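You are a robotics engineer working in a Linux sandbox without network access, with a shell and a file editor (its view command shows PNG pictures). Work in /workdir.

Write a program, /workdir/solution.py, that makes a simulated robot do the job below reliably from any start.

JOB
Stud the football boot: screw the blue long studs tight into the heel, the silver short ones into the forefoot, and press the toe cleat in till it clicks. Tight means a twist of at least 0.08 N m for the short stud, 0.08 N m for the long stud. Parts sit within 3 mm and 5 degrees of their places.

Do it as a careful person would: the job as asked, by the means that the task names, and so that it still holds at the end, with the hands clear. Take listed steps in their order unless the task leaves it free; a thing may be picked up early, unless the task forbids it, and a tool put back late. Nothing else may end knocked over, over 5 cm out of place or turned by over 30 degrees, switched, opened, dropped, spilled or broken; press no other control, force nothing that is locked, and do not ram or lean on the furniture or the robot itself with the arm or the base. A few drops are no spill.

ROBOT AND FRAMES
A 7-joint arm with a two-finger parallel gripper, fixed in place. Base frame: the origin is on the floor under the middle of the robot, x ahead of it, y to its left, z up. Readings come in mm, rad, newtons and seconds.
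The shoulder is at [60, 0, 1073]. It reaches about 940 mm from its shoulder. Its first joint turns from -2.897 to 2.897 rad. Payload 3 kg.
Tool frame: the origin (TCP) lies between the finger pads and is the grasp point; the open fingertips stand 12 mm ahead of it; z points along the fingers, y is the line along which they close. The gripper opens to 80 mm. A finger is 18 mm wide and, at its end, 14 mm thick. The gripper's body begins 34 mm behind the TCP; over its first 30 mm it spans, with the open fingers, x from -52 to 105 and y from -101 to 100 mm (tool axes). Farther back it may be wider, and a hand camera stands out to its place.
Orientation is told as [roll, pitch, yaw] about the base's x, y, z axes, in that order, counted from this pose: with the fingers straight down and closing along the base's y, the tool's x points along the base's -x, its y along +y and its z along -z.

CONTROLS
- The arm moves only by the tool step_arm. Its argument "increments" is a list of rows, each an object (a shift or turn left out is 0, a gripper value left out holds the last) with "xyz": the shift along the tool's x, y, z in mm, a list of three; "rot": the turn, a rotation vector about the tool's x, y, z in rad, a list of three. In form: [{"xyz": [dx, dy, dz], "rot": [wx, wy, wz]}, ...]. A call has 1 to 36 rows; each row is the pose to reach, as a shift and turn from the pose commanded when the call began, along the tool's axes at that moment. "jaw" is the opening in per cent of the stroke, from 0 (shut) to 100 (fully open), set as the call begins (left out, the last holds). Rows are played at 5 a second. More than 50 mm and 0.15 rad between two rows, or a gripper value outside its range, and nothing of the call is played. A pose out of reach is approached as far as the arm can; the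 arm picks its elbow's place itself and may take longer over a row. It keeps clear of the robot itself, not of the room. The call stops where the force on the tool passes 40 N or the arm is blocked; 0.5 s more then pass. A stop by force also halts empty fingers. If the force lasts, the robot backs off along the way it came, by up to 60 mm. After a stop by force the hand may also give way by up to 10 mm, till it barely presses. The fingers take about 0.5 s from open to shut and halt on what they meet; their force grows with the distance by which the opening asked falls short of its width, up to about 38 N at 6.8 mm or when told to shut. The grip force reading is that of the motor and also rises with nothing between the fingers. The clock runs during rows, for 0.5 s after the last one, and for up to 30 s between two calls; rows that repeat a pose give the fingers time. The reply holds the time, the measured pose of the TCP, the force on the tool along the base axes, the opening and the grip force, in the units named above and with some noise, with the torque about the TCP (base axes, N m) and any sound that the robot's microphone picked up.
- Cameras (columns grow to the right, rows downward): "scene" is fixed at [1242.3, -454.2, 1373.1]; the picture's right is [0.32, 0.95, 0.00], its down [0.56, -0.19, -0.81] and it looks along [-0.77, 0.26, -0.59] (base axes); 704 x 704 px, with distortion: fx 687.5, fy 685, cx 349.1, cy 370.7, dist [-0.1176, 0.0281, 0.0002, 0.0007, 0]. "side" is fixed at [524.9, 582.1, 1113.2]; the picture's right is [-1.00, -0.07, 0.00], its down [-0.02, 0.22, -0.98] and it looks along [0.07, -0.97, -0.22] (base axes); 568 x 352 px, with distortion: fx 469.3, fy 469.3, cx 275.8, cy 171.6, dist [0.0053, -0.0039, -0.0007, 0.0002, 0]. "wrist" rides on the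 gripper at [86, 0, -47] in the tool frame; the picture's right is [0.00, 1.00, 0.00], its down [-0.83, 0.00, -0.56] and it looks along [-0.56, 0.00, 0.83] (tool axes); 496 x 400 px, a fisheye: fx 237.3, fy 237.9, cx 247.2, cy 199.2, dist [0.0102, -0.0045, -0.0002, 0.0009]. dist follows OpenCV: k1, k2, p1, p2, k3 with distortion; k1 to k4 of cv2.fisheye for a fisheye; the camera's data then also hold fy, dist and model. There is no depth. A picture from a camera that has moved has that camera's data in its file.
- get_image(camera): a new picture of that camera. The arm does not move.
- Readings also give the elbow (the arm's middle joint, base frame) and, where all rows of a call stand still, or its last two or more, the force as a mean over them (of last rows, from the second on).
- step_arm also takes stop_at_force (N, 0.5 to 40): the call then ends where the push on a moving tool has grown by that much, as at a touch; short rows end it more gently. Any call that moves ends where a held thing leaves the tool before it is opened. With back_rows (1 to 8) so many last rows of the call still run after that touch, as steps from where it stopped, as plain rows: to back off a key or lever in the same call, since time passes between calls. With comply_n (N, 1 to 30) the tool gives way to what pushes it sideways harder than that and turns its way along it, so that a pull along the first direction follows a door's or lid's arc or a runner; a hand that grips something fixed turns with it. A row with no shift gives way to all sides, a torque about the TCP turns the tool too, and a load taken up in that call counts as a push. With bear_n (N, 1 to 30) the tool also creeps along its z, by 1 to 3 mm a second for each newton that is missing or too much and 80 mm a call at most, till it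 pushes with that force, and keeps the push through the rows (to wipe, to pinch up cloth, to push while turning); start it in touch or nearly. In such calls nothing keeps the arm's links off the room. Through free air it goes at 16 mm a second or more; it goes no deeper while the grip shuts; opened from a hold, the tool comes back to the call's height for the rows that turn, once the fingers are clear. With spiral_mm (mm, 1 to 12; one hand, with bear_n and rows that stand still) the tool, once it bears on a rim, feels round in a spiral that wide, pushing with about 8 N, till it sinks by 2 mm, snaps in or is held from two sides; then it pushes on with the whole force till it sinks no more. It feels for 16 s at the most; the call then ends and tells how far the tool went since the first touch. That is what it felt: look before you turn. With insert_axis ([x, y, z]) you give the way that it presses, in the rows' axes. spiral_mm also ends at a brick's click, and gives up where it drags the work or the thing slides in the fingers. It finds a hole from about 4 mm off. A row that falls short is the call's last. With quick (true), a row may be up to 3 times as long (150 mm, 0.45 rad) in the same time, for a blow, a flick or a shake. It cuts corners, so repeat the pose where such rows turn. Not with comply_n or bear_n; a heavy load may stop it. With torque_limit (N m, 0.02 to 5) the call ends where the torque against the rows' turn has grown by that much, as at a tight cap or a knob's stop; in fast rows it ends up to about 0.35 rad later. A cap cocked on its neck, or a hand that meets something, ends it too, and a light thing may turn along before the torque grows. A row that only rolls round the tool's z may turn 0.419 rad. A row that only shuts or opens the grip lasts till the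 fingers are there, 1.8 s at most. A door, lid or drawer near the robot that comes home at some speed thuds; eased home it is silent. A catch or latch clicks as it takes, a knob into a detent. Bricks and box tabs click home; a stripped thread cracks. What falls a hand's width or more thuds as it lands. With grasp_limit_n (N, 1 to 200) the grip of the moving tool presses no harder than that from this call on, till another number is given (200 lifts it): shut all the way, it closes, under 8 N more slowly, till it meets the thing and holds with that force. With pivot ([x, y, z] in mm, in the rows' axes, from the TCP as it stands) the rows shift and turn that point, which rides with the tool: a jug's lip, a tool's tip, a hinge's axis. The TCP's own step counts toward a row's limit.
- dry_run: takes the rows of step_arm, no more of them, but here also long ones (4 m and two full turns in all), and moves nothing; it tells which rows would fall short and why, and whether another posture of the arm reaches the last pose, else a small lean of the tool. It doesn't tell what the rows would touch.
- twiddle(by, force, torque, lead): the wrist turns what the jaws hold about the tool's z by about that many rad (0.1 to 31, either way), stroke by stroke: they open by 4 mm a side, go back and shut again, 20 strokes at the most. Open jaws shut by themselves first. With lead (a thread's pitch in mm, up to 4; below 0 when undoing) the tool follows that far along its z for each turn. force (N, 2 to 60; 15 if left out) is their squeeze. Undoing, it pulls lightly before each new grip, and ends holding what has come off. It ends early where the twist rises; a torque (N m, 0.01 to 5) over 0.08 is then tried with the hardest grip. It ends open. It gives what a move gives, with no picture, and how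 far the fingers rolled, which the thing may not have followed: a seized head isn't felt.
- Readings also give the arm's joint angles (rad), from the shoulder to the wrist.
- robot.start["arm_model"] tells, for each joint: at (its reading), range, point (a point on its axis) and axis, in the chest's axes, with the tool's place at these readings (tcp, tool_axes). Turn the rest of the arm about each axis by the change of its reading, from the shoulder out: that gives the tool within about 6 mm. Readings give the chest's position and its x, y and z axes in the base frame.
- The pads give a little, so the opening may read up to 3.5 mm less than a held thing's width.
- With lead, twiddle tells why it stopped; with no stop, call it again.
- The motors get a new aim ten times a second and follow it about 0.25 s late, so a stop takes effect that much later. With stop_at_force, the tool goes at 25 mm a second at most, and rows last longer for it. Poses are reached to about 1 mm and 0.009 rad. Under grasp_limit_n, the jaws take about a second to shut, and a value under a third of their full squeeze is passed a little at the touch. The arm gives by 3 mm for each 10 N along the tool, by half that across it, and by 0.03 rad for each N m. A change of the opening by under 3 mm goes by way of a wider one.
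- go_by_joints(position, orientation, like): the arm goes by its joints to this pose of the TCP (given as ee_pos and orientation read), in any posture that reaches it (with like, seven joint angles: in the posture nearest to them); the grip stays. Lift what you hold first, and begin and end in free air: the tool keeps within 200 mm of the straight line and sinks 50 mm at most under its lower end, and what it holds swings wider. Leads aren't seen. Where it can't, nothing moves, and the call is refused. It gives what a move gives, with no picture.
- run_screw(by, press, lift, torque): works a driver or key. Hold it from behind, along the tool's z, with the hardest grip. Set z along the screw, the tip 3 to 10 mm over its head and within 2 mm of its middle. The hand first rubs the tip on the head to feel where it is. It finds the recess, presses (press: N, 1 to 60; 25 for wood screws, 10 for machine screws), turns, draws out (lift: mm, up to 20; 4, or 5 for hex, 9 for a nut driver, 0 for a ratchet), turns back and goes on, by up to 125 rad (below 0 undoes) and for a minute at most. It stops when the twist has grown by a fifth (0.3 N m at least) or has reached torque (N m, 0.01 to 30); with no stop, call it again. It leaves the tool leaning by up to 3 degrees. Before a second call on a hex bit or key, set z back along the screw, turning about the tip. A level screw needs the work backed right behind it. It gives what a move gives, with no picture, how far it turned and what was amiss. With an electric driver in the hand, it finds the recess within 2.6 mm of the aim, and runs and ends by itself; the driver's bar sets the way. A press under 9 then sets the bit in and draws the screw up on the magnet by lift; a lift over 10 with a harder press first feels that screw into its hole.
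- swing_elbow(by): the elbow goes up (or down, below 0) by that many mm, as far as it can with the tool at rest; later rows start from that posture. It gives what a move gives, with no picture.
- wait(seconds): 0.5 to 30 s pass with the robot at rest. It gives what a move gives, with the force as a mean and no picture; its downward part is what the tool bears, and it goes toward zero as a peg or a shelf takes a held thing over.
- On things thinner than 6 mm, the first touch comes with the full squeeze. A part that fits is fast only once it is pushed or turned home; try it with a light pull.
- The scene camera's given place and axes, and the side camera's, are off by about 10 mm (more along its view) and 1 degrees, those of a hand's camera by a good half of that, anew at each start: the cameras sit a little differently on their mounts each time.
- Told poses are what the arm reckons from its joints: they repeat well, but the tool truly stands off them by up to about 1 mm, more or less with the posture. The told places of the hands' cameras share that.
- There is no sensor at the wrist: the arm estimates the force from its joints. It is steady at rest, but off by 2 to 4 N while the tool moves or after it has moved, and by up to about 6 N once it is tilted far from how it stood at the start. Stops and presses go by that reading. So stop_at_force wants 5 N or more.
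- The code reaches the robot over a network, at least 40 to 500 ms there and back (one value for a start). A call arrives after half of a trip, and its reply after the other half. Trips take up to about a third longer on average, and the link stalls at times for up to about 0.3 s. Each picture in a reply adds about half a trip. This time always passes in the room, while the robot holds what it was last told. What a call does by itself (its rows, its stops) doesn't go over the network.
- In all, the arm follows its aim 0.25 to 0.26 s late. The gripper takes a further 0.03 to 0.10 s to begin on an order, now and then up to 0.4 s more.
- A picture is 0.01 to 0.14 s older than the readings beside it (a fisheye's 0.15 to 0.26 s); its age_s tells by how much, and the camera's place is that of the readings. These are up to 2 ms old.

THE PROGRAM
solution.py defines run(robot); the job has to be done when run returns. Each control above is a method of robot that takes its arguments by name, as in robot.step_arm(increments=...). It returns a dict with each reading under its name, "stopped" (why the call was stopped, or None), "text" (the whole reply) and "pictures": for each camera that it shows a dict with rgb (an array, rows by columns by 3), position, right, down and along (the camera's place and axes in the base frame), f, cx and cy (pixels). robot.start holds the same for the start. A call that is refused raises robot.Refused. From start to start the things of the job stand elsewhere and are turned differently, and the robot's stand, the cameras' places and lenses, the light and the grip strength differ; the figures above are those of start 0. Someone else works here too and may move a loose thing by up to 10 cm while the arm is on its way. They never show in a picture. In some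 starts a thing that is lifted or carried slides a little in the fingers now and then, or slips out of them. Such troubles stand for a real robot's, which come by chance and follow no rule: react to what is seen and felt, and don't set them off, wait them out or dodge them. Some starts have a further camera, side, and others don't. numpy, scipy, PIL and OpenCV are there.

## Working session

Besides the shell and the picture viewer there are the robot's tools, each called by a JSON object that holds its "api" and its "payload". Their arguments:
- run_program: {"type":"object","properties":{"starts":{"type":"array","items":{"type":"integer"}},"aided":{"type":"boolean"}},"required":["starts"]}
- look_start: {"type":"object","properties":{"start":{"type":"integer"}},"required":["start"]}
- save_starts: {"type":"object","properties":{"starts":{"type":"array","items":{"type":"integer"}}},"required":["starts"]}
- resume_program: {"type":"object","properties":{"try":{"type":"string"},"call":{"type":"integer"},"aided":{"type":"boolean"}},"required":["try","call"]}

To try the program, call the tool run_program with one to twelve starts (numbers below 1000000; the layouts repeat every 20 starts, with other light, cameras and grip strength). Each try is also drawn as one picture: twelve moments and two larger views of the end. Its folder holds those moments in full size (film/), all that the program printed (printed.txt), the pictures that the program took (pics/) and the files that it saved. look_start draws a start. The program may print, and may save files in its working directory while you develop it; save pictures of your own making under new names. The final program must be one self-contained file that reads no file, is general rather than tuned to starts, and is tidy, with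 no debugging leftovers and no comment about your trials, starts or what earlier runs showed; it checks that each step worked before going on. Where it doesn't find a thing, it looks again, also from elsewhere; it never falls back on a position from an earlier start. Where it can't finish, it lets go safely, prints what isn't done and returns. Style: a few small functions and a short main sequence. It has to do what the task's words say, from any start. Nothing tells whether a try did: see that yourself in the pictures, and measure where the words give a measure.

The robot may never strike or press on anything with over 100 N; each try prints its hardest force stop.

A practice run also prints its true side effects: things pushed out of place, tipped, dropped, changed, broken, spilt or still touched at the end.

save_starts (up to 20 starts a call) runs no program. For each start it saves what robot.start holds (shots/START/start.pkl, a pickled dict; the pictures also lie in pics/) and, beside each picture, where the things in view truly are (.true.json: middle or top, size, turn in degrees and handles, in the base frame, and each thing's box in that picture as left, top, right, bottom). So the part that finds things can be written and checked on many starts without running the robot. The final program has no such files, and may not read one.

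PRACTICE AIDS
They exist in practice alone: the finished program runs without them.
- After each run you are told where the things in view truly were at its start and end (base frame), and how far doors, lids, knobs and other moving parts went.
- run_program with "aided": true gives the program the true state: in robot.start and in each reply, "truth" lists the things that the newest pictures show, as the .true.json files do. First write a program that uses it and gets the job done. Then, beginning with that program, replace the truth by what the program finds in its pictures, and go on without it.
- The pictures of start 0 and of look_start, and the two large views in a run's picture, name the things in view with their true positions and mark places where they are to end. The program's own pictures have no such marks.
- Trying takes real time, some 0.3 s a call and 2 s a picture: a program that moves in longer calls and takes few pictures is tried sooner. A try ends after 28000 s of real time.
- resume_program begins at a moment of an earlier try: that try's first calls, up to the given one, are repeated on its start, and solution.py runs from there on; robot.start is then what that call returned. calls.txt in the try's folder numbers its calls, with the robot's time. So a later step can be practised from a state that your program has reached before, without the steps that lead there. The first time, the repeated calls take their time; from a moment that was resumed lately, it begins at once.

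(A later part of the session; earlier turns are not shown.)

{"api": "run_program", "payload": {"starts": [232,233,234,235,236,237,238,239,240,241,242,243], "aided": false}}

```text
start 232: the program ran to its end; ended at 1707 s after 409 calls; force stops 0; side effects: none; picture: runs/045_start232/film.png
truly, at the start (base frame, mm): football boot middle [572.0, 524.0, 792.0], turned 105.0 degrees; short stud middle [857.0, 239.0, 729.0], turned -90.0 degrees; short stud middle [786.0, 316.0, 729.0], turned -140.0 degrees; short stud middle [657.0, 336.0, 729.0], turned -16.0 degrees; short stud middle [806.0, 195.0, 729.0], turned -87.0 degrees; long stud middle [709.0, 229.0, 732.0], turned -101.0 degrees; long stud middle [666.0, 270.0, 732.0], turned -157.0 degrees; toe cleat middle [728.0, 307.0, 746.0], turned -133.0 degrees
truly, at the end (base frame, mm): football boot middle [572.0, 524.0, 792.0], turned 105.0 degrees; short stud middle [584.0, 602.0, 869.0], turned -102.0 degrees; short stud middle [517.0, 584.0, 869.0], turned -97.0 degrees; short stud middle [536.0, 533.0, 869.0], turned -102.0 degrees; short stud middle [601.0, 551.0, 869.0], turned -164.0 degrees; long stud middle [622.0, 444.0, 871.0], turned -114.0 degrees; long stud middle [571.0, 430.0, 871.0], turned 8.0 degrees; toe cleat middle [537.0, 629.0, 869.0], turned -74.0 degrees; bamboo lacing stick middle [597.0, 774.0, 722.0], turned 110.0 degrees; white sneaker middle [598.0, 945.0, 773.0], turned -9.0 degrees; striped lace middle [552.0, 973.0, 750.0]; black canvas shoe middle [840.0, 796.0, 764.0], turned -146.0 degrees; cream polishing rag middle [887.0, 700.0, 726.0], its own corners [[813.0, 663.0, 723.0], [816.0, 663.0, 729.0], [912.0, 776.0, 729.0], [909.0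, 777.0, 723.0]], 55% lying open
truly, parts that move: shoe cleaner spray trigger turns from 0 (shut) to 20 (open) degrees: -0 at the start, -0 to -0 on the way, -0 at the end
The boot is studded.

start 233: the program ran to its end; ended at 2143 s after 569 calls; force stops 0; side effects: none; picture: runs/045_start233/film.png
truly, at the start (base frame, mm): football boot middle [457.0, 419.0, 792.0], turned 9.0 degrees; short stud middle [589.0, 130.0, 729.0], turned 156.0 degrees; short stud middle [655.0, 255.0, 729.0], turned -141.0 degrees; short stud middle [532.0, 208.0, 729.0], turned 32.0 degrees; short stud middle [660.0, 67.0, 729.0], turned -75.0 degrees; long stud middle [580.0, 267.0, 728.0], turned -44.0 degrees; long stud middle [679.0, 215.0, 732.0], turned 32.0 degrees; toe cleat middle [747.0, 180.0, 730.0], turned -81.0 degrees; stud block middle [636.0, 170.0, 731.0], turned -45.0 degrees
truly, at the end (base frame, mm): football boot middle [456.0, 419.0, 792.0], turned 9.0 degrees; short stud middle [480.0, 388.0, 869.0], turned 134.0 degrees; short stud middle [522.0, 467.0, 869.0], turned -45.0 degrees; short stud middle [469.0, 454.0, 869.0], turned 79.0 degrees; short stud middle [533.0, 398.0, 869.0], turned -111.0 degrees; long stud middle [372.0, 379.0, 871.0], turned -38.0 degrees; long stud middle [364.0, 431.0, 871.0], turned 42.0 degrees; toe cleat middle [564.0, 442.0, 869.0], turned -171.0 degrees; cream polishing rag middle [781.0, 593.0, 726.0], its own corners [[707.0, 556.0, 723.0], [710.0, 557.0, 729.0], [806.0, 670.0, 729.0], [803.0, 671.0, 723.0]], 55% lying open; bamboo lacing stick middle [491.0, 668.0, 722.0], turned 110.0 degrees; stud block middle [636.0, 170.0, 731.0], turned -45.0 degrees; black canvas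 shoe middle [734.0, 690.0, 764.0], turned -146.0 degrees; sponge middle [884.0, 248.0, 736.0]; brown dusting brush middle [947.0, 403.0, 737.0], turned 43.0 degrees; shoe cleaner spray trigger middle [913.0, 162.0, 900.0], turned to -0.0 degrees (shut 0.0, open 20.0); black canvas shoe middle [713.0, 798.0, 764.0], turned 39.0 degrees
truly, parts that move: shoe cleaner spray trigger turns from 0 (shut) to 20 (open) degrees: -0 at the start, -0 to -0 on the way, -0 at the end
The boot is studded.

start 234: the program ran to its end; ended at 1948 s after 501 calls; force stops 0; side effects: none; picture: runs/045_start234/film.png
truly, at the start (base frame, mm): football boot middle [602.0, 486.0, 792.0], turned -151.0 degrees; short stud middle [738.0, 218.0, 729.0], turned -90.0 degrees; short stud middle [899.0, 236.0, 728.0], turned 168.0 degrees; short stud middle [682.0, 252.0, 729.0], turned 29.0 degrees; short stud middle [673.0, 351.0, 729.0], turned 149.0 degrees; long stud middle [727.0, 379.0, 732.0], turned 167.0 degrees; long stud middle [765.0, 306.0, 742.0], turned -46.0 degrees; toe cleat middle [767.0, 185.0, 730.0], turned 123.0 degrees
truly, at the end (base frame, mm): football boot middle [602.0, 486.0, 792.0], turned -151.0 degrees; short stud middle [556.0, 418.0, 869.0], turned -111.0 degrees; short stud middle [523.0, 479.0, 869.0], turned -43.0 degrees; short stud middle [569.0, 507.0, 869.0], turned 15.0 degrees; short stud middle [601.0, 448.0, 869.0], turned -169.0 degrees; long stud middle [667.0, 553.0, 871.0], turned 11.0 degrees; long stud middle [693.0, 506.0, 871.0], turned -110.0 degrees; toe cleat middle [508.0, 427.0, 869.0], turned -150.0 degrees; stud block middle [765.0, 277.0, 731.0], turned -46.0 degrees; bamboo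 lacing stick middle [598.0, 774.0, 722.0], turned 110.0 degrees
truly, parts that move: shoe cleaner spray trigger turns from 0 (shut) to 20 (open) degrees: -0 at the start, -0 to -0 on the way, -0 at the end
Setback: a move was cut short (stopped in row 11: the held thing left the tool; the commanded pose is now the measured one).
The boot is studded.

start 235: the program ran to its end; ended at 1781 s after 427 calls; force stops 0; side effects: none; picture: runs/045_start235/film.png
truly, at the start (base frame, mm): football boot middle [534.0, 393.0, 792.0], turned 21.0 degrees; short stud middle [719.0, 230.0, 729.0], turned -158.0 degrees; short stud middle [756.0, 207.0, 729.0], turned 139.0 degrees; short stud middle [638.0, 164.0, 729.0], turned 104.0 degrees; short stud middle [861.0, 108.0, 729.0], turned -91.0 degrees; long stud middle [668.0, 206.0, 728.0], turned 139.0 degrees; long stud middle [799.0, 169.0, 732.0], turned 138.0 degrees; toe cleat middle [824.0, 156.0, 726.0], turned 139.0 degrees
truly, at the end (base frame, mm): football boot middle [534.0, 393.0, 792.0], turned 21.0 degrees; short stud middle [613.0, 389.0, 869.0], turned -57.0 degrees; short stud middle [588.0, 454.0, 869.0], turned 129.0 degrees; short stud middle [540.0, 430.0, 869.0], turned 13.0 degrees; short stud middle [564.0, 368.0, 869.0], turned -175.0 degrees; long stud middle [460.0, 337.0, 871.0], turned -110.0 degrees; long stud middle [441.0, 386.0, 871.0], turned 14.0 degrees; toe cleat middle [635.0, 438.0, 869.0], turned 21.0 degrees; bamboo lacing stick middle [597.0, 633.0, 722.0], turned 110.0 degrees; cream polishing rag middle [887.0, 558.0, 726.0], its own corners [[813.0, 521.0, 723.0], [816.0, 521.0, 729.0], [912.0, 635.0, 729.0], [909.0, 635.0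, 723.0]], 55% lying open; black canvas shoe middle [840.0, 655.0, 764.0], turned -146.0 degrees; stud block middle [741.0, 125.0, 731.0], turned -48.0 degrees; white sneaker middle [598.0, 803.0, 773.0], turned -9.0 degrees
truly, parts that move: shoe cleaner spray trigger turns from 0 (shut) to 20 (open) degrees: -0 at the start, -0 to -0 on the way, -0 at the end
The boot is studded.

start 236: the program ran to its end; ended at 1910 s after 449 calls; force stops 1, the hardest at 40 N; side effects: none; picture: runs/045_start236/film.png
truly, at the start (base frame, mm): football boot middle [376.0, 555.0, 792.0], turned -73.0 degrees; short stud middle [535.0, 478.0, 729.0], turned -56.0 degrees; short stud middle [606.0, 403.0, 740.0], turned -12.0 degrees; short stud middle [645.0, 394.0, 740.0], turned -12.0 degrees; short stud middle [528.0, 357.0, 729.0], turned 69.0 degrees; long stud middle [612.0, 357.0, 732.0], turned -92.0 degrees; long stud middle [664.0, 483.0, 728.0], turned 60.0 degrees; toe cleat middle [768.0, 473.0, 726.0], turned -171.0 degrees; bamboo lacing stick middle [175.0, 670.0, 722.0], turned 155.0 degrees
truly, at the end (base frame, mm): football boot middle [375.0, 555.0, 792.0], turned -73.0 degrees; short stud middle [365.0, 476.0, 869.0], turned -33.0 degrees; short stud middle [412.0, 547.0, 869.0], turned 81.0 degrees; short stud middle [348.0, 527.0, 869.0], turned 91.0 degrees; short stud middle [432.0, 497.0, 869.0], turned 83.0 degrees; long stud middle [375.0, 648.0, 871.0], turned -85.0 degrees; long stud middle [324.0, 633.0, 871.0], turned -23.0 degrees; toe cleat middle [413.0, 451.0, 869.0], turned 108.0 degrees; stud block middle [630.0, 420.0, 731.0], turned -12.0 degrees; bamboo lacing stick middle [175.0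, 670.0, 722.0], turned 155.0 degrees; shoe cleaner spray trigger middle [831.0, 610.0, 900.0], turned to -0.0 degrees (shut 0.0, open 20.0)
truly, parts that move: shoe cleaner spray trigger turns from 0 (shut) to 20 (open) degrees: -0 at the start, -0 to -0 on the way, -0 at the end
The boot is studded.

start 237: the program ran to its end; ended at 2420 s after 618 calls; force stops 0; side effects: none; picture: runs/045_start237/film.png
truly, at the start (base frame, mm): football boot middle [374.0, 641.0, 792.0], turned 41.0 degrees; short stud middle [496.0, 403.0, 729.0], turned 174.0 degrees; short stud middle [700.0, 370.0, 729.0], turned -127.0 degrees; short stud middle [706.0, 349.0, 729.0], turned 132.0 degrees; short stud middle [690.0, 239.0, 728.0], turned 93.0 degrees; long stud middle [612.0, 245.0, 732.0], turned 99.0 degrees; long stud middle [528.0, 413.0, 732.0], turned -177.0 degrees; toe cleat middle [594.0, 434.0, 730.0], turned -128.0 degrees; stud block middle [601.0, 346.0, 731.0], turned -45.0 degrees
truly, at the end (base frame, mm): football boot middle [374.0, 640.0, 792.0], turned 41.0 degrees; short stud middle [449.0, 664.0, 869.0], turned 151.0 degrees; short stud middle [404.0, 716.0, 869.0], turned 35.0 degrees; short stud middle [366.0, 677.0, 869.0], turned 37.0 degrees; short stud middle [410.0, 627.0, 869.0], turned 151.0 degrees; long stud middle [324.0, 562.0, 871.0], turned 96.0 degrees; long stud middle [289.0, 602.0, 871.0], turned 99.0 degrees; toe cleat middle [453.0, 718.0, 869.0], turned 41.0 degrees; bamboo lacing stick middle [456.0, 845.0, 722.0], turned 110.0 degrees; white sneaker middle [457.0, 1015.0, 773.0], turned -9.0 degrees; striped lace middle [411.0, 1043.0, 750.0]; black canvas shoe middle [699.0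, 866.0, 764.0], turned -146.0 degrees
truly, parts that move: shoe cleaner spray trigger turns from 0 (shut) to 20 (open) degrees: -0 at the start, -0 to -0 on the way, -0 at the end
The boot is studded.

start 238: the program ran to its end; ended at 2017 s after 533 calls; force stops 0; side effects: none; picture: runs/045_start238/film.png
truly, at the start (base frame, mm): football boot middle [460.0, 421.0, 792.0], turned 48.0 degrees; short stud middle [515.0, 209.0, 729.0], turned -168.0 degrees; short stud middle [703.0, 163.0, 729.0], turned -57.0 degrees; short stud middle [602.0, 282.0, 729.0], turned 1.0 degrees; short stud middle [594.0, 95.0, 729.0], turned -119.0 degrees; long stud middle [643.0, 237.0, 732.0], turned -120.0 degrees; long stud middle [564.0, 155.0, 732.0], turned -67.0 degrees; toe cleat middle [542.0, 246.0, 746.0], turned -131.0 degrees; stud block middle [597.0, 202.0, 731.0], turned -51.0 degrees
truly, at the end (base frame, mm): football boot middle [458.0, 421.0, 792.0], turned 48.0 degrees; short stud middle [496.0, 412.0, 869.0], turned 14.0 degrees; short stud middle [446.0, 457.0, 869.0], turned -159.0 degrees; short stud middle [479.0, 500.0, 869.0], turned -100.0 degrees; short stud middle [531.0, 453.0, 869.0], turned 133.0 degrees; long stud middle [379.0, 372.0, 871.0], turned 80.0 degrees; long stud middle [418.0, 337.0, 871.0], turned 14.0 degrees; toe cleat middle [528.0, 507.0, 869.0], turned -132.0 degrees; bamboo lacing stick middle [456.0, 704.0, 722.0], turned 110.0 degrees; cream polishing rag middle [746.0, 629.0, 726.0], its own corners [[672.0, 592.0, 723.0], [674.0, 592.0, 729.0], [771.0, 705.0, 729.0], [767.0, 706.0, 723.0]], 55% lying open; black canvas shoe middle [699.0, 725.0, 764.0], turned -146.0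 degrees; stud block middle [598.0, 203.0, 731.0], turned -50.0 degrees; black canvas shoe middle [678.0, 833.0, 764.0], turned 39.0 degrees
truly, parts that move: shoe cleaner spray trigger turns from 0 (shut) to 20 (open) degrees: -0 at the start, -0 to -0 on the way, -0 at the end
Setback: a move was cut short (stopped in row 5: the held thing left the tool; the commanded pose is now the measured one).
The boot is studded.

start 239: the program ran to its end; ended at 2029 s after 487 calls; force stops 0; side effects: none; picture: runs/045_start239/film.png
truly, at the start (base frame, mm): football boot middle [36.0, 702.0, 792.0], turned 58.0 degrees; short stud middle [114.0, 561.0, 729.0], turned 23.0 degrees; short stud middle [288.0, 466.0, 729.0], turned -75.0 degrees; short stud middle [216.0, 386.0, 729.0], turned 13.0 degrees; short stud middle [253.0, 419.0, 729.0], turned -15.0 degrees; long stud middle [179.0, 589.0, 728.0], turned 94.0 degrees; long stud middle [79.0, 506.0, 732.0], turned -121.0 degrees; toe cleat middle [282.0, 531.0, 730.0], turned -69.0 degrees; shoe cleaner spray trigger middle [453.0, 480.0, 900.0], turned to -0.0 degrees (shut 0.0, open 20.0); shoe cleaner spray middle [481.0, 467.0, 832.0], turned -25.0 degrees; stud block middle [177.0, 488.0, 731.0], turned -45.0 degrees
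truly, at the end (base frame, mm): football boot middle [36.0, 702.0, 792.0], turned 58.0 degrees; short stud middle [101.0, 747.0, 869.0], turned -3.0 degrees; short stud middle [17.0, 735.0, 869.0], turned 5.0 degrees; short stud middle [42.0, 784.0, 869.0], turned 1.0 degrees; short stud middle [75.0, 700.0, 869.0], turned -61.0 degrees; long stud middle [-34.0, 640.0, 871.0], turned -172.0 degrees; long stud middle [11.0, 612.0, 871.0], turned 123.0 degrees; toe cleat middle [89.0, 799.0, 869.0], turned -122.0 degrees; bamboo lacing stick middle [32.0, 986.0, 722.0], turned 110.0 degrees; cream polishing rag middle [322.0, 911.0, 726.0], its own corners [[248.0, 874.0, 723.0], [250.0, 875.0, 729.0], [347.0, 988.0, 729.0], [343.0, 988.0, 723.0]], 55% lying open; black canvas shoe middle [275.0, 1008.0, 764.0], turned -146.0 degrees; stud block middle [177.0, 488.0, 731.0], turned -45.0 degrees; black canvas shoe middle [254.0, 1116.0, 764.0], turned 39.0 degrees; white sneaker middle [32.0, 1157.0, 773.0], turned -9.0 degrees; brown dusting brush middle [488.0, 721.0, 737.0], turned 43.0 degrees; sponge middle [424.0, 566.0, 736.0]
truly, parts that move: shoe cleaner spray trigger turns from 0 (shut) to 20 (open) degrees: -0 at the start, -0 to -0 on the way, -0 at the end
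The boot is studded.

start 240: the program ran to its end; ended at 1869 s after 478 calls; force stops 0; side effects: none; picture: runs/045_start240/film.png
truly, at the start (base frame, mm): football boot middle [746.0, -48.0, 792.0], turned -103.0 degrees; short stud middle [734.0, -434.0, 729.0], turned 177.0 degrees; short stud middle [611.0, -408.0, 729.0], turned 46.0 degrees; short stud middle [648.0, -450.0, 740.0], turned -90.0 degrees; short stud middle [637.0, -546.0, 729.0], turned 73.0 degrees; long stud middle [731.0, -341.0, 732.0], turned -158.0 degrees; long stud middle [744.0, -472.0, 728.0], turned -110.0 degrees; toe cleat middle [649.0, -356.0, 746.0], turned 14.0 degrees
truly, at the end (base frame, mm): football boot middle [746.0, -48.0, 792.0], turned -103.0 degrees; short stud middle [774.0, -73.0, 869.0], turned -36.0 degrees; short stud middle [708.0, -58.0, 869.0], turned 27.0 degrees; short stud middle [766.0, -127.0, 869.0], turned -160.0 degrees; short stud middle [698.0, -111.0, 869.0], turned 80.0 degrees; long stud middle [793.0, 33.0, 871.0], turned -27.0 degrees; long stud middle [741.0, 46.0, 871.0], turned -86.0 degrees; toe cleat middle [726.0, -156.0, 869.0], turned -103.0 degrees; stud block middle [670.0, -430.0, 731.0], turned -90.0 degrees; bamboo lacing stick middle [920.0, 25.0, 722.0], turned 65.0 degrees; cream polishing rag middle [1072.0, -233.0, 726.0], its own corners [[993.0, -207.0, 723.0], [995.0, -208.0, 729.0], [1144.0, -196.0, 729.0], [1142.0, -194.0, 723.0]], 55% lying open
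truly, parts that move: shoe cleaner spray trigger turns from 0 (shut) to 20 (open) degrees: -0 at the start, -0 to -0 on the way, -0 at the end
Setback: a move was cut short (stopped in row 8: the held thing left the tool; the commanded pose is now the measured one).
The boot is studded.

start 241: the program ran to its end; ended at 2300 s after 597 calls; force stops 0; side effects: none; picture: runs/045_start241/film.png
truly, at the start (base frame, mm): football boot middle [414.0, 445.0, 792.0], turned 71.0 degrees; short stud middle [553.0, 292.0, 729.0], turned 55.0 degrees; short stud middle [494.0, 237.0, 729.0], turned 45.0 degrees; short stud middle [703.0, 209.0, 729.0], turned -125.0 degrees; short stud middle [590.0, 137.0, 729.0], turned 29.0 degrees; long stud middle [617.0, 102.0, 732.0], turned -95.0 degrees; long stud middle [668.0, 118.0, 728.0], turned 62.0 degrees; toe cleat middle [662.0, 230.0, 730.0], turned -43.0 degrees; stud block middle [601.0, 205.0, 731.0], turned -45.0 degrees
truly, at the end (base frame, mm): football boot middle [414.0, 445.0, 792.0], turned 71.0 degrees; short stud middle [402.0, 526.0, 869.0], turned -94.0 degrees; short stud middle [389.0, 473.0, 869.0], turned -95.0 degrees; short stud middle [453.0, 451.0, 869.0], turned 78.0 degrees; short stud middle [468.0, 503.0, 869.0], turned 142.0 degrees; long stud middle [361.0, 369.0, 871.0], turned -99.0 degrees; long stud middle [411.0, 352.0, 871.0], turned -44.0 degrees; toe cleat middle [444.0, 551.0, 869.0], turned -109.0 degrees; bamboo lacing stick middle [456.0, 704.0, 722.0], turned 110.0 degrees; white sneaker middle [456.0, 874.0, 773.0], turned -9.0 degrees; striped lace middle [411.0, 902.0, 750.0]; black canvas shoe middle [699.0, 725.0, 764.0],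 turned -146.0 degrees
truly, parts that move: shoe cleaner spray trigger turns from 0 (shut) to 20 (open) degrees: -0 at the start, -0 to -0 on the way, -0 at the end
Setback: a move was cut short (stopped in row 9: the held thing left the tool; the commanded pose is now the measured one).
Setback: a move was cut short (stopped in row 9: the held thing left the tool; the commanded pose is now the measured one).
The boot is studded.

start 242: the program ran to its end; ended at 1614 s after 355 calls; force stops 0; side effects: none; picture: runs/045_start242/film.png
truly, at the start (base frame, mm): football boot middle [433.0, -441.0, 792.0], turned -41.0 degrees; short stud middle [297.0, -551.0, 729.0], turned 13.0 degrees; short stud middle [156.0, -693.0, 729.0], turned -73.0 degrees; short stud middle [98.0, -622.0, 729.0], turned -106.0 degrees; short stud middle [206.0, -688.0, 729.0], turned -106.0 degrees; long stud middle [263.0, -574.0, 742.0], turned -135.0 degrees; long stud middle [198.0, -509.0, 728.0], turned 82.0 degrees; toe cleat middle [183.0, -602.0, 746.0], turned -81.0 degrees
truly, at the end (base frame, mm): football boot middle [433.0, -441.0, 792.0], turned -41.0 degrees; short stud middle [468.0, -429.0, 869.0], turned -77.0 degrees; short stud middle [512.0, -461.0, 869.0], turned -163.0 degrees; short stud middle [466.0, -513.0, 869.0], turned -143.0 degrees; short stud middle [424.0, -479.0, 869.0], turned -120.0 degrees; long stud middle [383.0, -362.0, 871.0], turned -19.0 degrees; long stud middle [348.0, -402.0, 871.0], turned 156.0 degrees; toe cleat middle [519.0, -510.0, 869.0], turned 139.0 degrees; bamboo lacing stick middle [704.0, -456.0, 722.0], turned 20.0 degrees; cream polishing rag middle [629.0, -746.0, 726.0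], its own corners [[592.0, -672.0, 723.0], [592.0, -674.0, 729.0], [705.0, -771.0, 729.0], [706.0, -767.0, 723.0]], 55% lying open; black canvas shoe middle [725.0, -699.0, 764.0], turned 124.0 degrees; stud block middle [205.0, -601.0, 731.0], turned -135.0 degrees; white sneaker middle [874.0, -457.0, 773.0], turned -99.0 degrees; black canvas shoe middle [833.0, -678.0, 764.0], turned -51.0 degrees
truly, parts that move: shoe cleaner spray trigger turns from 0 (shut) to 20 (open) degrees: -0 at the start, -0 to -0 on the way, -0 at the end
The boot is studded.

start 243: the program ran to its end; ended at 2046 s after 513 calls; force stops 0; side effects: none; picture: runs/045_start243/film.png
truly, at the start (base frame, mm): football boot middle [80.0, 654.0, 792.0], turned 102.0 degrees; short stud middle [229.0, 681.0, 729.0], turned 89.0 degrees; short stud middle [352.0, 559.0, 729.0], turned -49.0 degrees; short stud middle [264.0, 682.0, 729.0], turned 23.0 degrees; short stud middle [374.0, 677.0, 729.0], turned 47.0 degrees; long stud middle [277.0, 560.0, 732.0], turned 101.0 degrees; long stud middle [443.0, 556.0, 728.0], turned 43.0 degrees; toe cleat middle [333.0, 676.0, 730.0], turned 61.0 degrees
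truly, at the end (base frame, mm): football boot middle [80.0, 654.0, 792.0], turned 102.0 degrees; short stud middle [97.0, 731.0, 869.0], turned -3.0 degrees; short stud middle [110.0, 679.0, 869.0], turned -82.0 degrees; short stud middle [29.0, 717.0, 869.0], turned 64.0 degrees; short stud middle [44.0, 665.0, 869.0], turned 62.0 degrees; long stud middle [125.0, 572.0, 871.0], turned 112.0 degrees; long stud middle [73.0, 561.0, 871.0], turned -123.0 degrees; toe cleat middle [52.0, 761.0, 869.0], turned 101.0 degrees; bamboo lacing stick middle [-125.0, 870.0, 722.0], turned 155.0 degrees; cream polishing rag middle [133.0, 1022.0, 726.0], its own corners [[107.0, 943.0, 723.0], [108.0, 945.0, 729.0], [96.0, 1094.0, 729.0], [94.0, 1092.0, 723.0]], 55% lying open; stud block middle [330.0, 620.0, 731.0], turned 0.0 degrees; black canvas shoe middle [31.0, 1057.0, 764.0], turned -101.0 degrees
truly, parts that move: shoe cleaner spray trigger turns from 0 (shut) to 20 (open) degrees: -0 at the start, -0 to -0 on the way, -0 at the end
Setback: the way down to the short stud is not clear.
Setback: a move was cut short (stopped in row 3: the held thing left the tool; the commanded pose is now the measured one).
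The boot is studded.
```

```bash
cd /workdir
python3 - <<'E'
s=open('t30.py').read()
D='''D={232:((572,524,105),[(584,602),(517,584),(536,533),(601,551)],[(622,444),(571,430)],(537,629,-74)),
233:((456,419,9),[(480,388),(522,467),(469,454),(533,398)],[(372,379),(364,431)],(564,442,-171)),
234:((602,486,-151),[(556,418),(523,479),(569,507),(601,448)],[(667,553),(693,506)],(508,427,-150)),
235:((534,393,21),[(613,389),(588,454),(540,430),(564,368)],[(460,337),(441,386)],(635,438,21)),
236:((375,555,-73),[(365,476),(412,547),(348,527),(432,497)],[(375,648),(324,633)],(413,451,108)),
237:((374,640,41),[(449,664),(404,716),(366,677),(410,627)],[(324,562),(289,602)],(453,718,41)),
238:((458,421,48),[(496,412),(446,457),(479,500),(531,453)],[(379,372),(418,337)],(528,507,-132)),
239:((36,702,58),[(101,747),(17,735),(42,784),(75,700)],[(-34,640),(11,612)],(89,799,-122)),
240:((746,-48,-103),[(774,-73),(708,-58),(766,-127),(698,-111)],[(793,33),(741,46)],(726,-156,-103)),
241:((414,445,71),[(402,526),(389,473),(453,451),(468,503)],[(361,369),(411,352)],(444,551,-109)),
242:((433,-441,-41),[(468,-429),(512,-461),(466,-513),(424,-479)],[(383,-362),(348,-402)],(519,-510,139)),
243:((80,654,102),[(97,731),(110,679),(29,717),(44,665)],[(125,572),(73,561)],(52,761,101))}
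'''
exec(s[:s.index('D={')]+D+s[s.index('for s,('):])
import cv2
ims=[cv2.imread(f'runs/045_start{n}/film.png')[600:1000,710:1210] for n in range(232,244)]
ims=[cv2.putText(cv2.resize(i,(400,320),interpolation=cv2.INTER_AREA),str(n),(4,310),0,.8,(255,255,255),2) for n,i in zip(range(232,244),ims)]
cv2.imwrite('v/ends.png',np.vstack([np.hstack(ims[k:k+4]) for k in (0,4,8)]))
E
cmp solution.py runs/045_start243/solution.py && echo same; grep -n -E "open\(|pickle|truth|sleep|print\('#|import " solution.py; grep -n -i -E "#.*(start [0-9]|trial|run [0-9]|earlier)" solution.py
```

```text
232 [1.4 1.7 0.9 0.6 0.7 0.2 1. ] 7 cleat turn 1
233 [0.2 0.5 0.5 0.1 0.4 0.3 0.3] 7 cleat turn 0
234 [0.6 0.2 0.5 0.4 0.4 0.6 0.5] 7 cleat turn 1
235 [0.8 0.3 0.6 0.6 0.3 0.8 0.2] 7 cleat turn 0
236 [0.8 0.5 0.2 0.5 0.8 0.7 0.3] 7 cleat turn 1
237 [0.7 0.7 1.5 0.5 0.7 1.4 1.5] 7 cleat turn 0
238 [0.6 0.2 0.5 0.4 0.1 0.3 0.3] 7 cleat turn 0
239 [0.3 0.2 1.2 1.3 1.2 0.7 0.9] 7 cleat turn 0
240 [1.1 1.2 0.7 0.4 0.2 0.5 1.1] 7 cleat turn 0
241 [1.2 1.1 0.5 0.4 0.4 0.4 0.7] 7 cleat turn 0
242 [0.4 0.4 0.6 0.5 0.6 0.6 1.3] 7 cleat turn 0
243 [0.5 0.3 0.9 0.5 0.6 0.6 0.5] 7 cleat turn -1
same
7:from collections import namedtuple
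8:from contextlib import suppress
9:from functools import cached_property
10:from itertools import product
12:import cv2
13:import numpy as np
14:from scipy.optimize import least_squares
15:from scipy.spatial import ConvexHull
16:from scipy.spatial.transform import Rotation
```

View /workdir/v/ends.png

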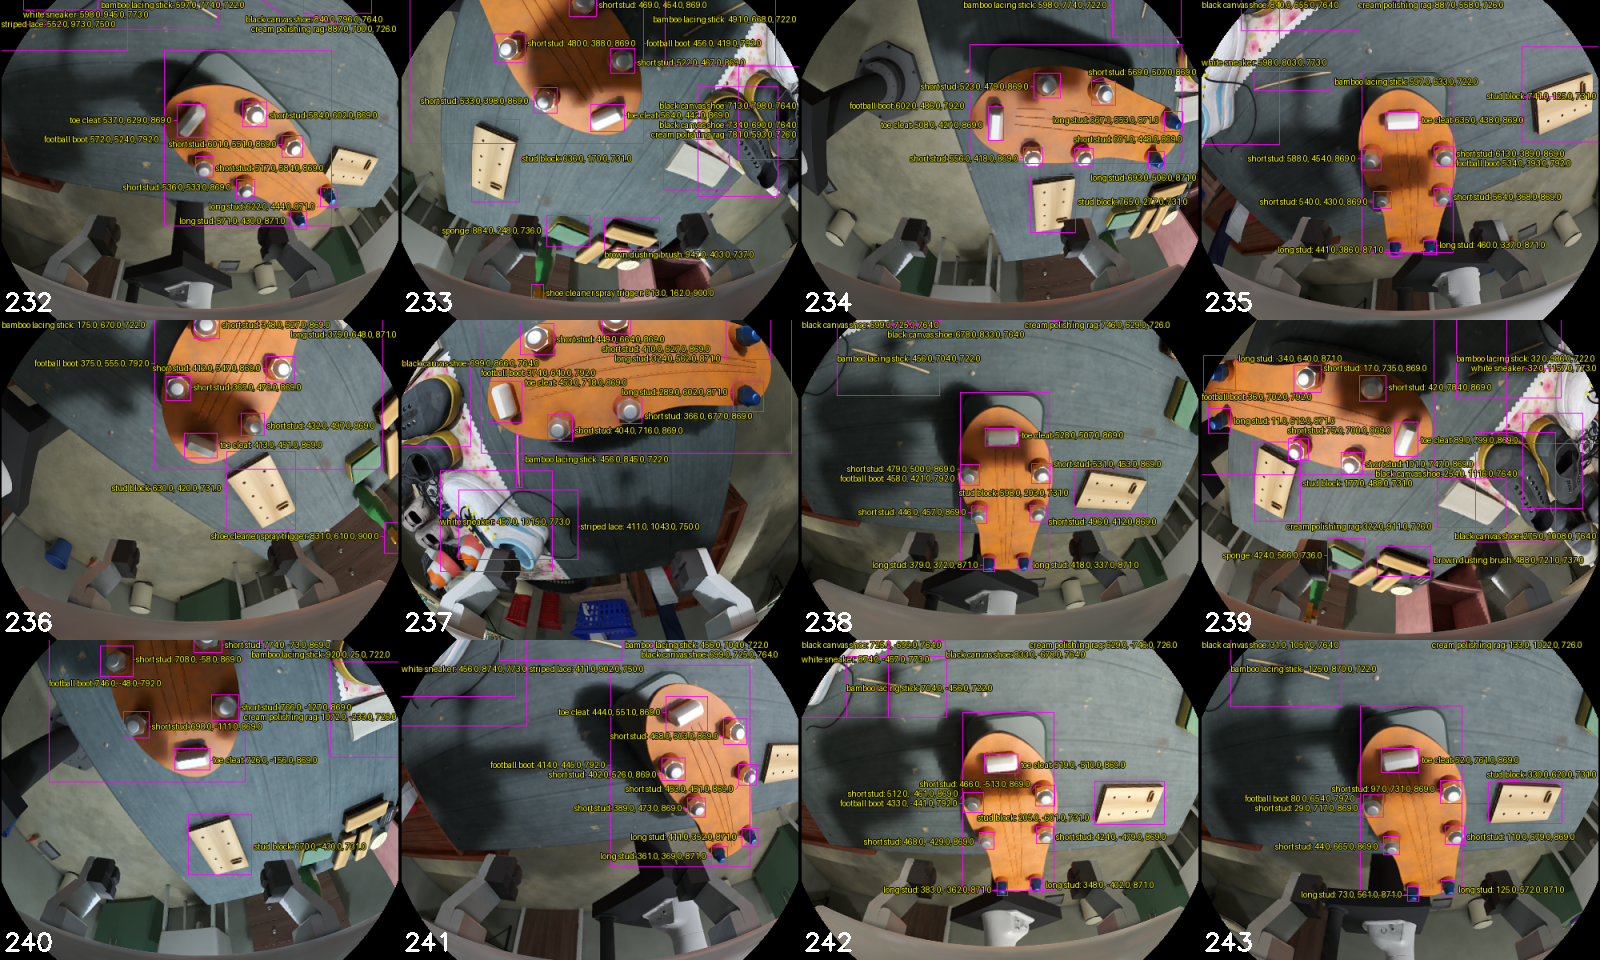

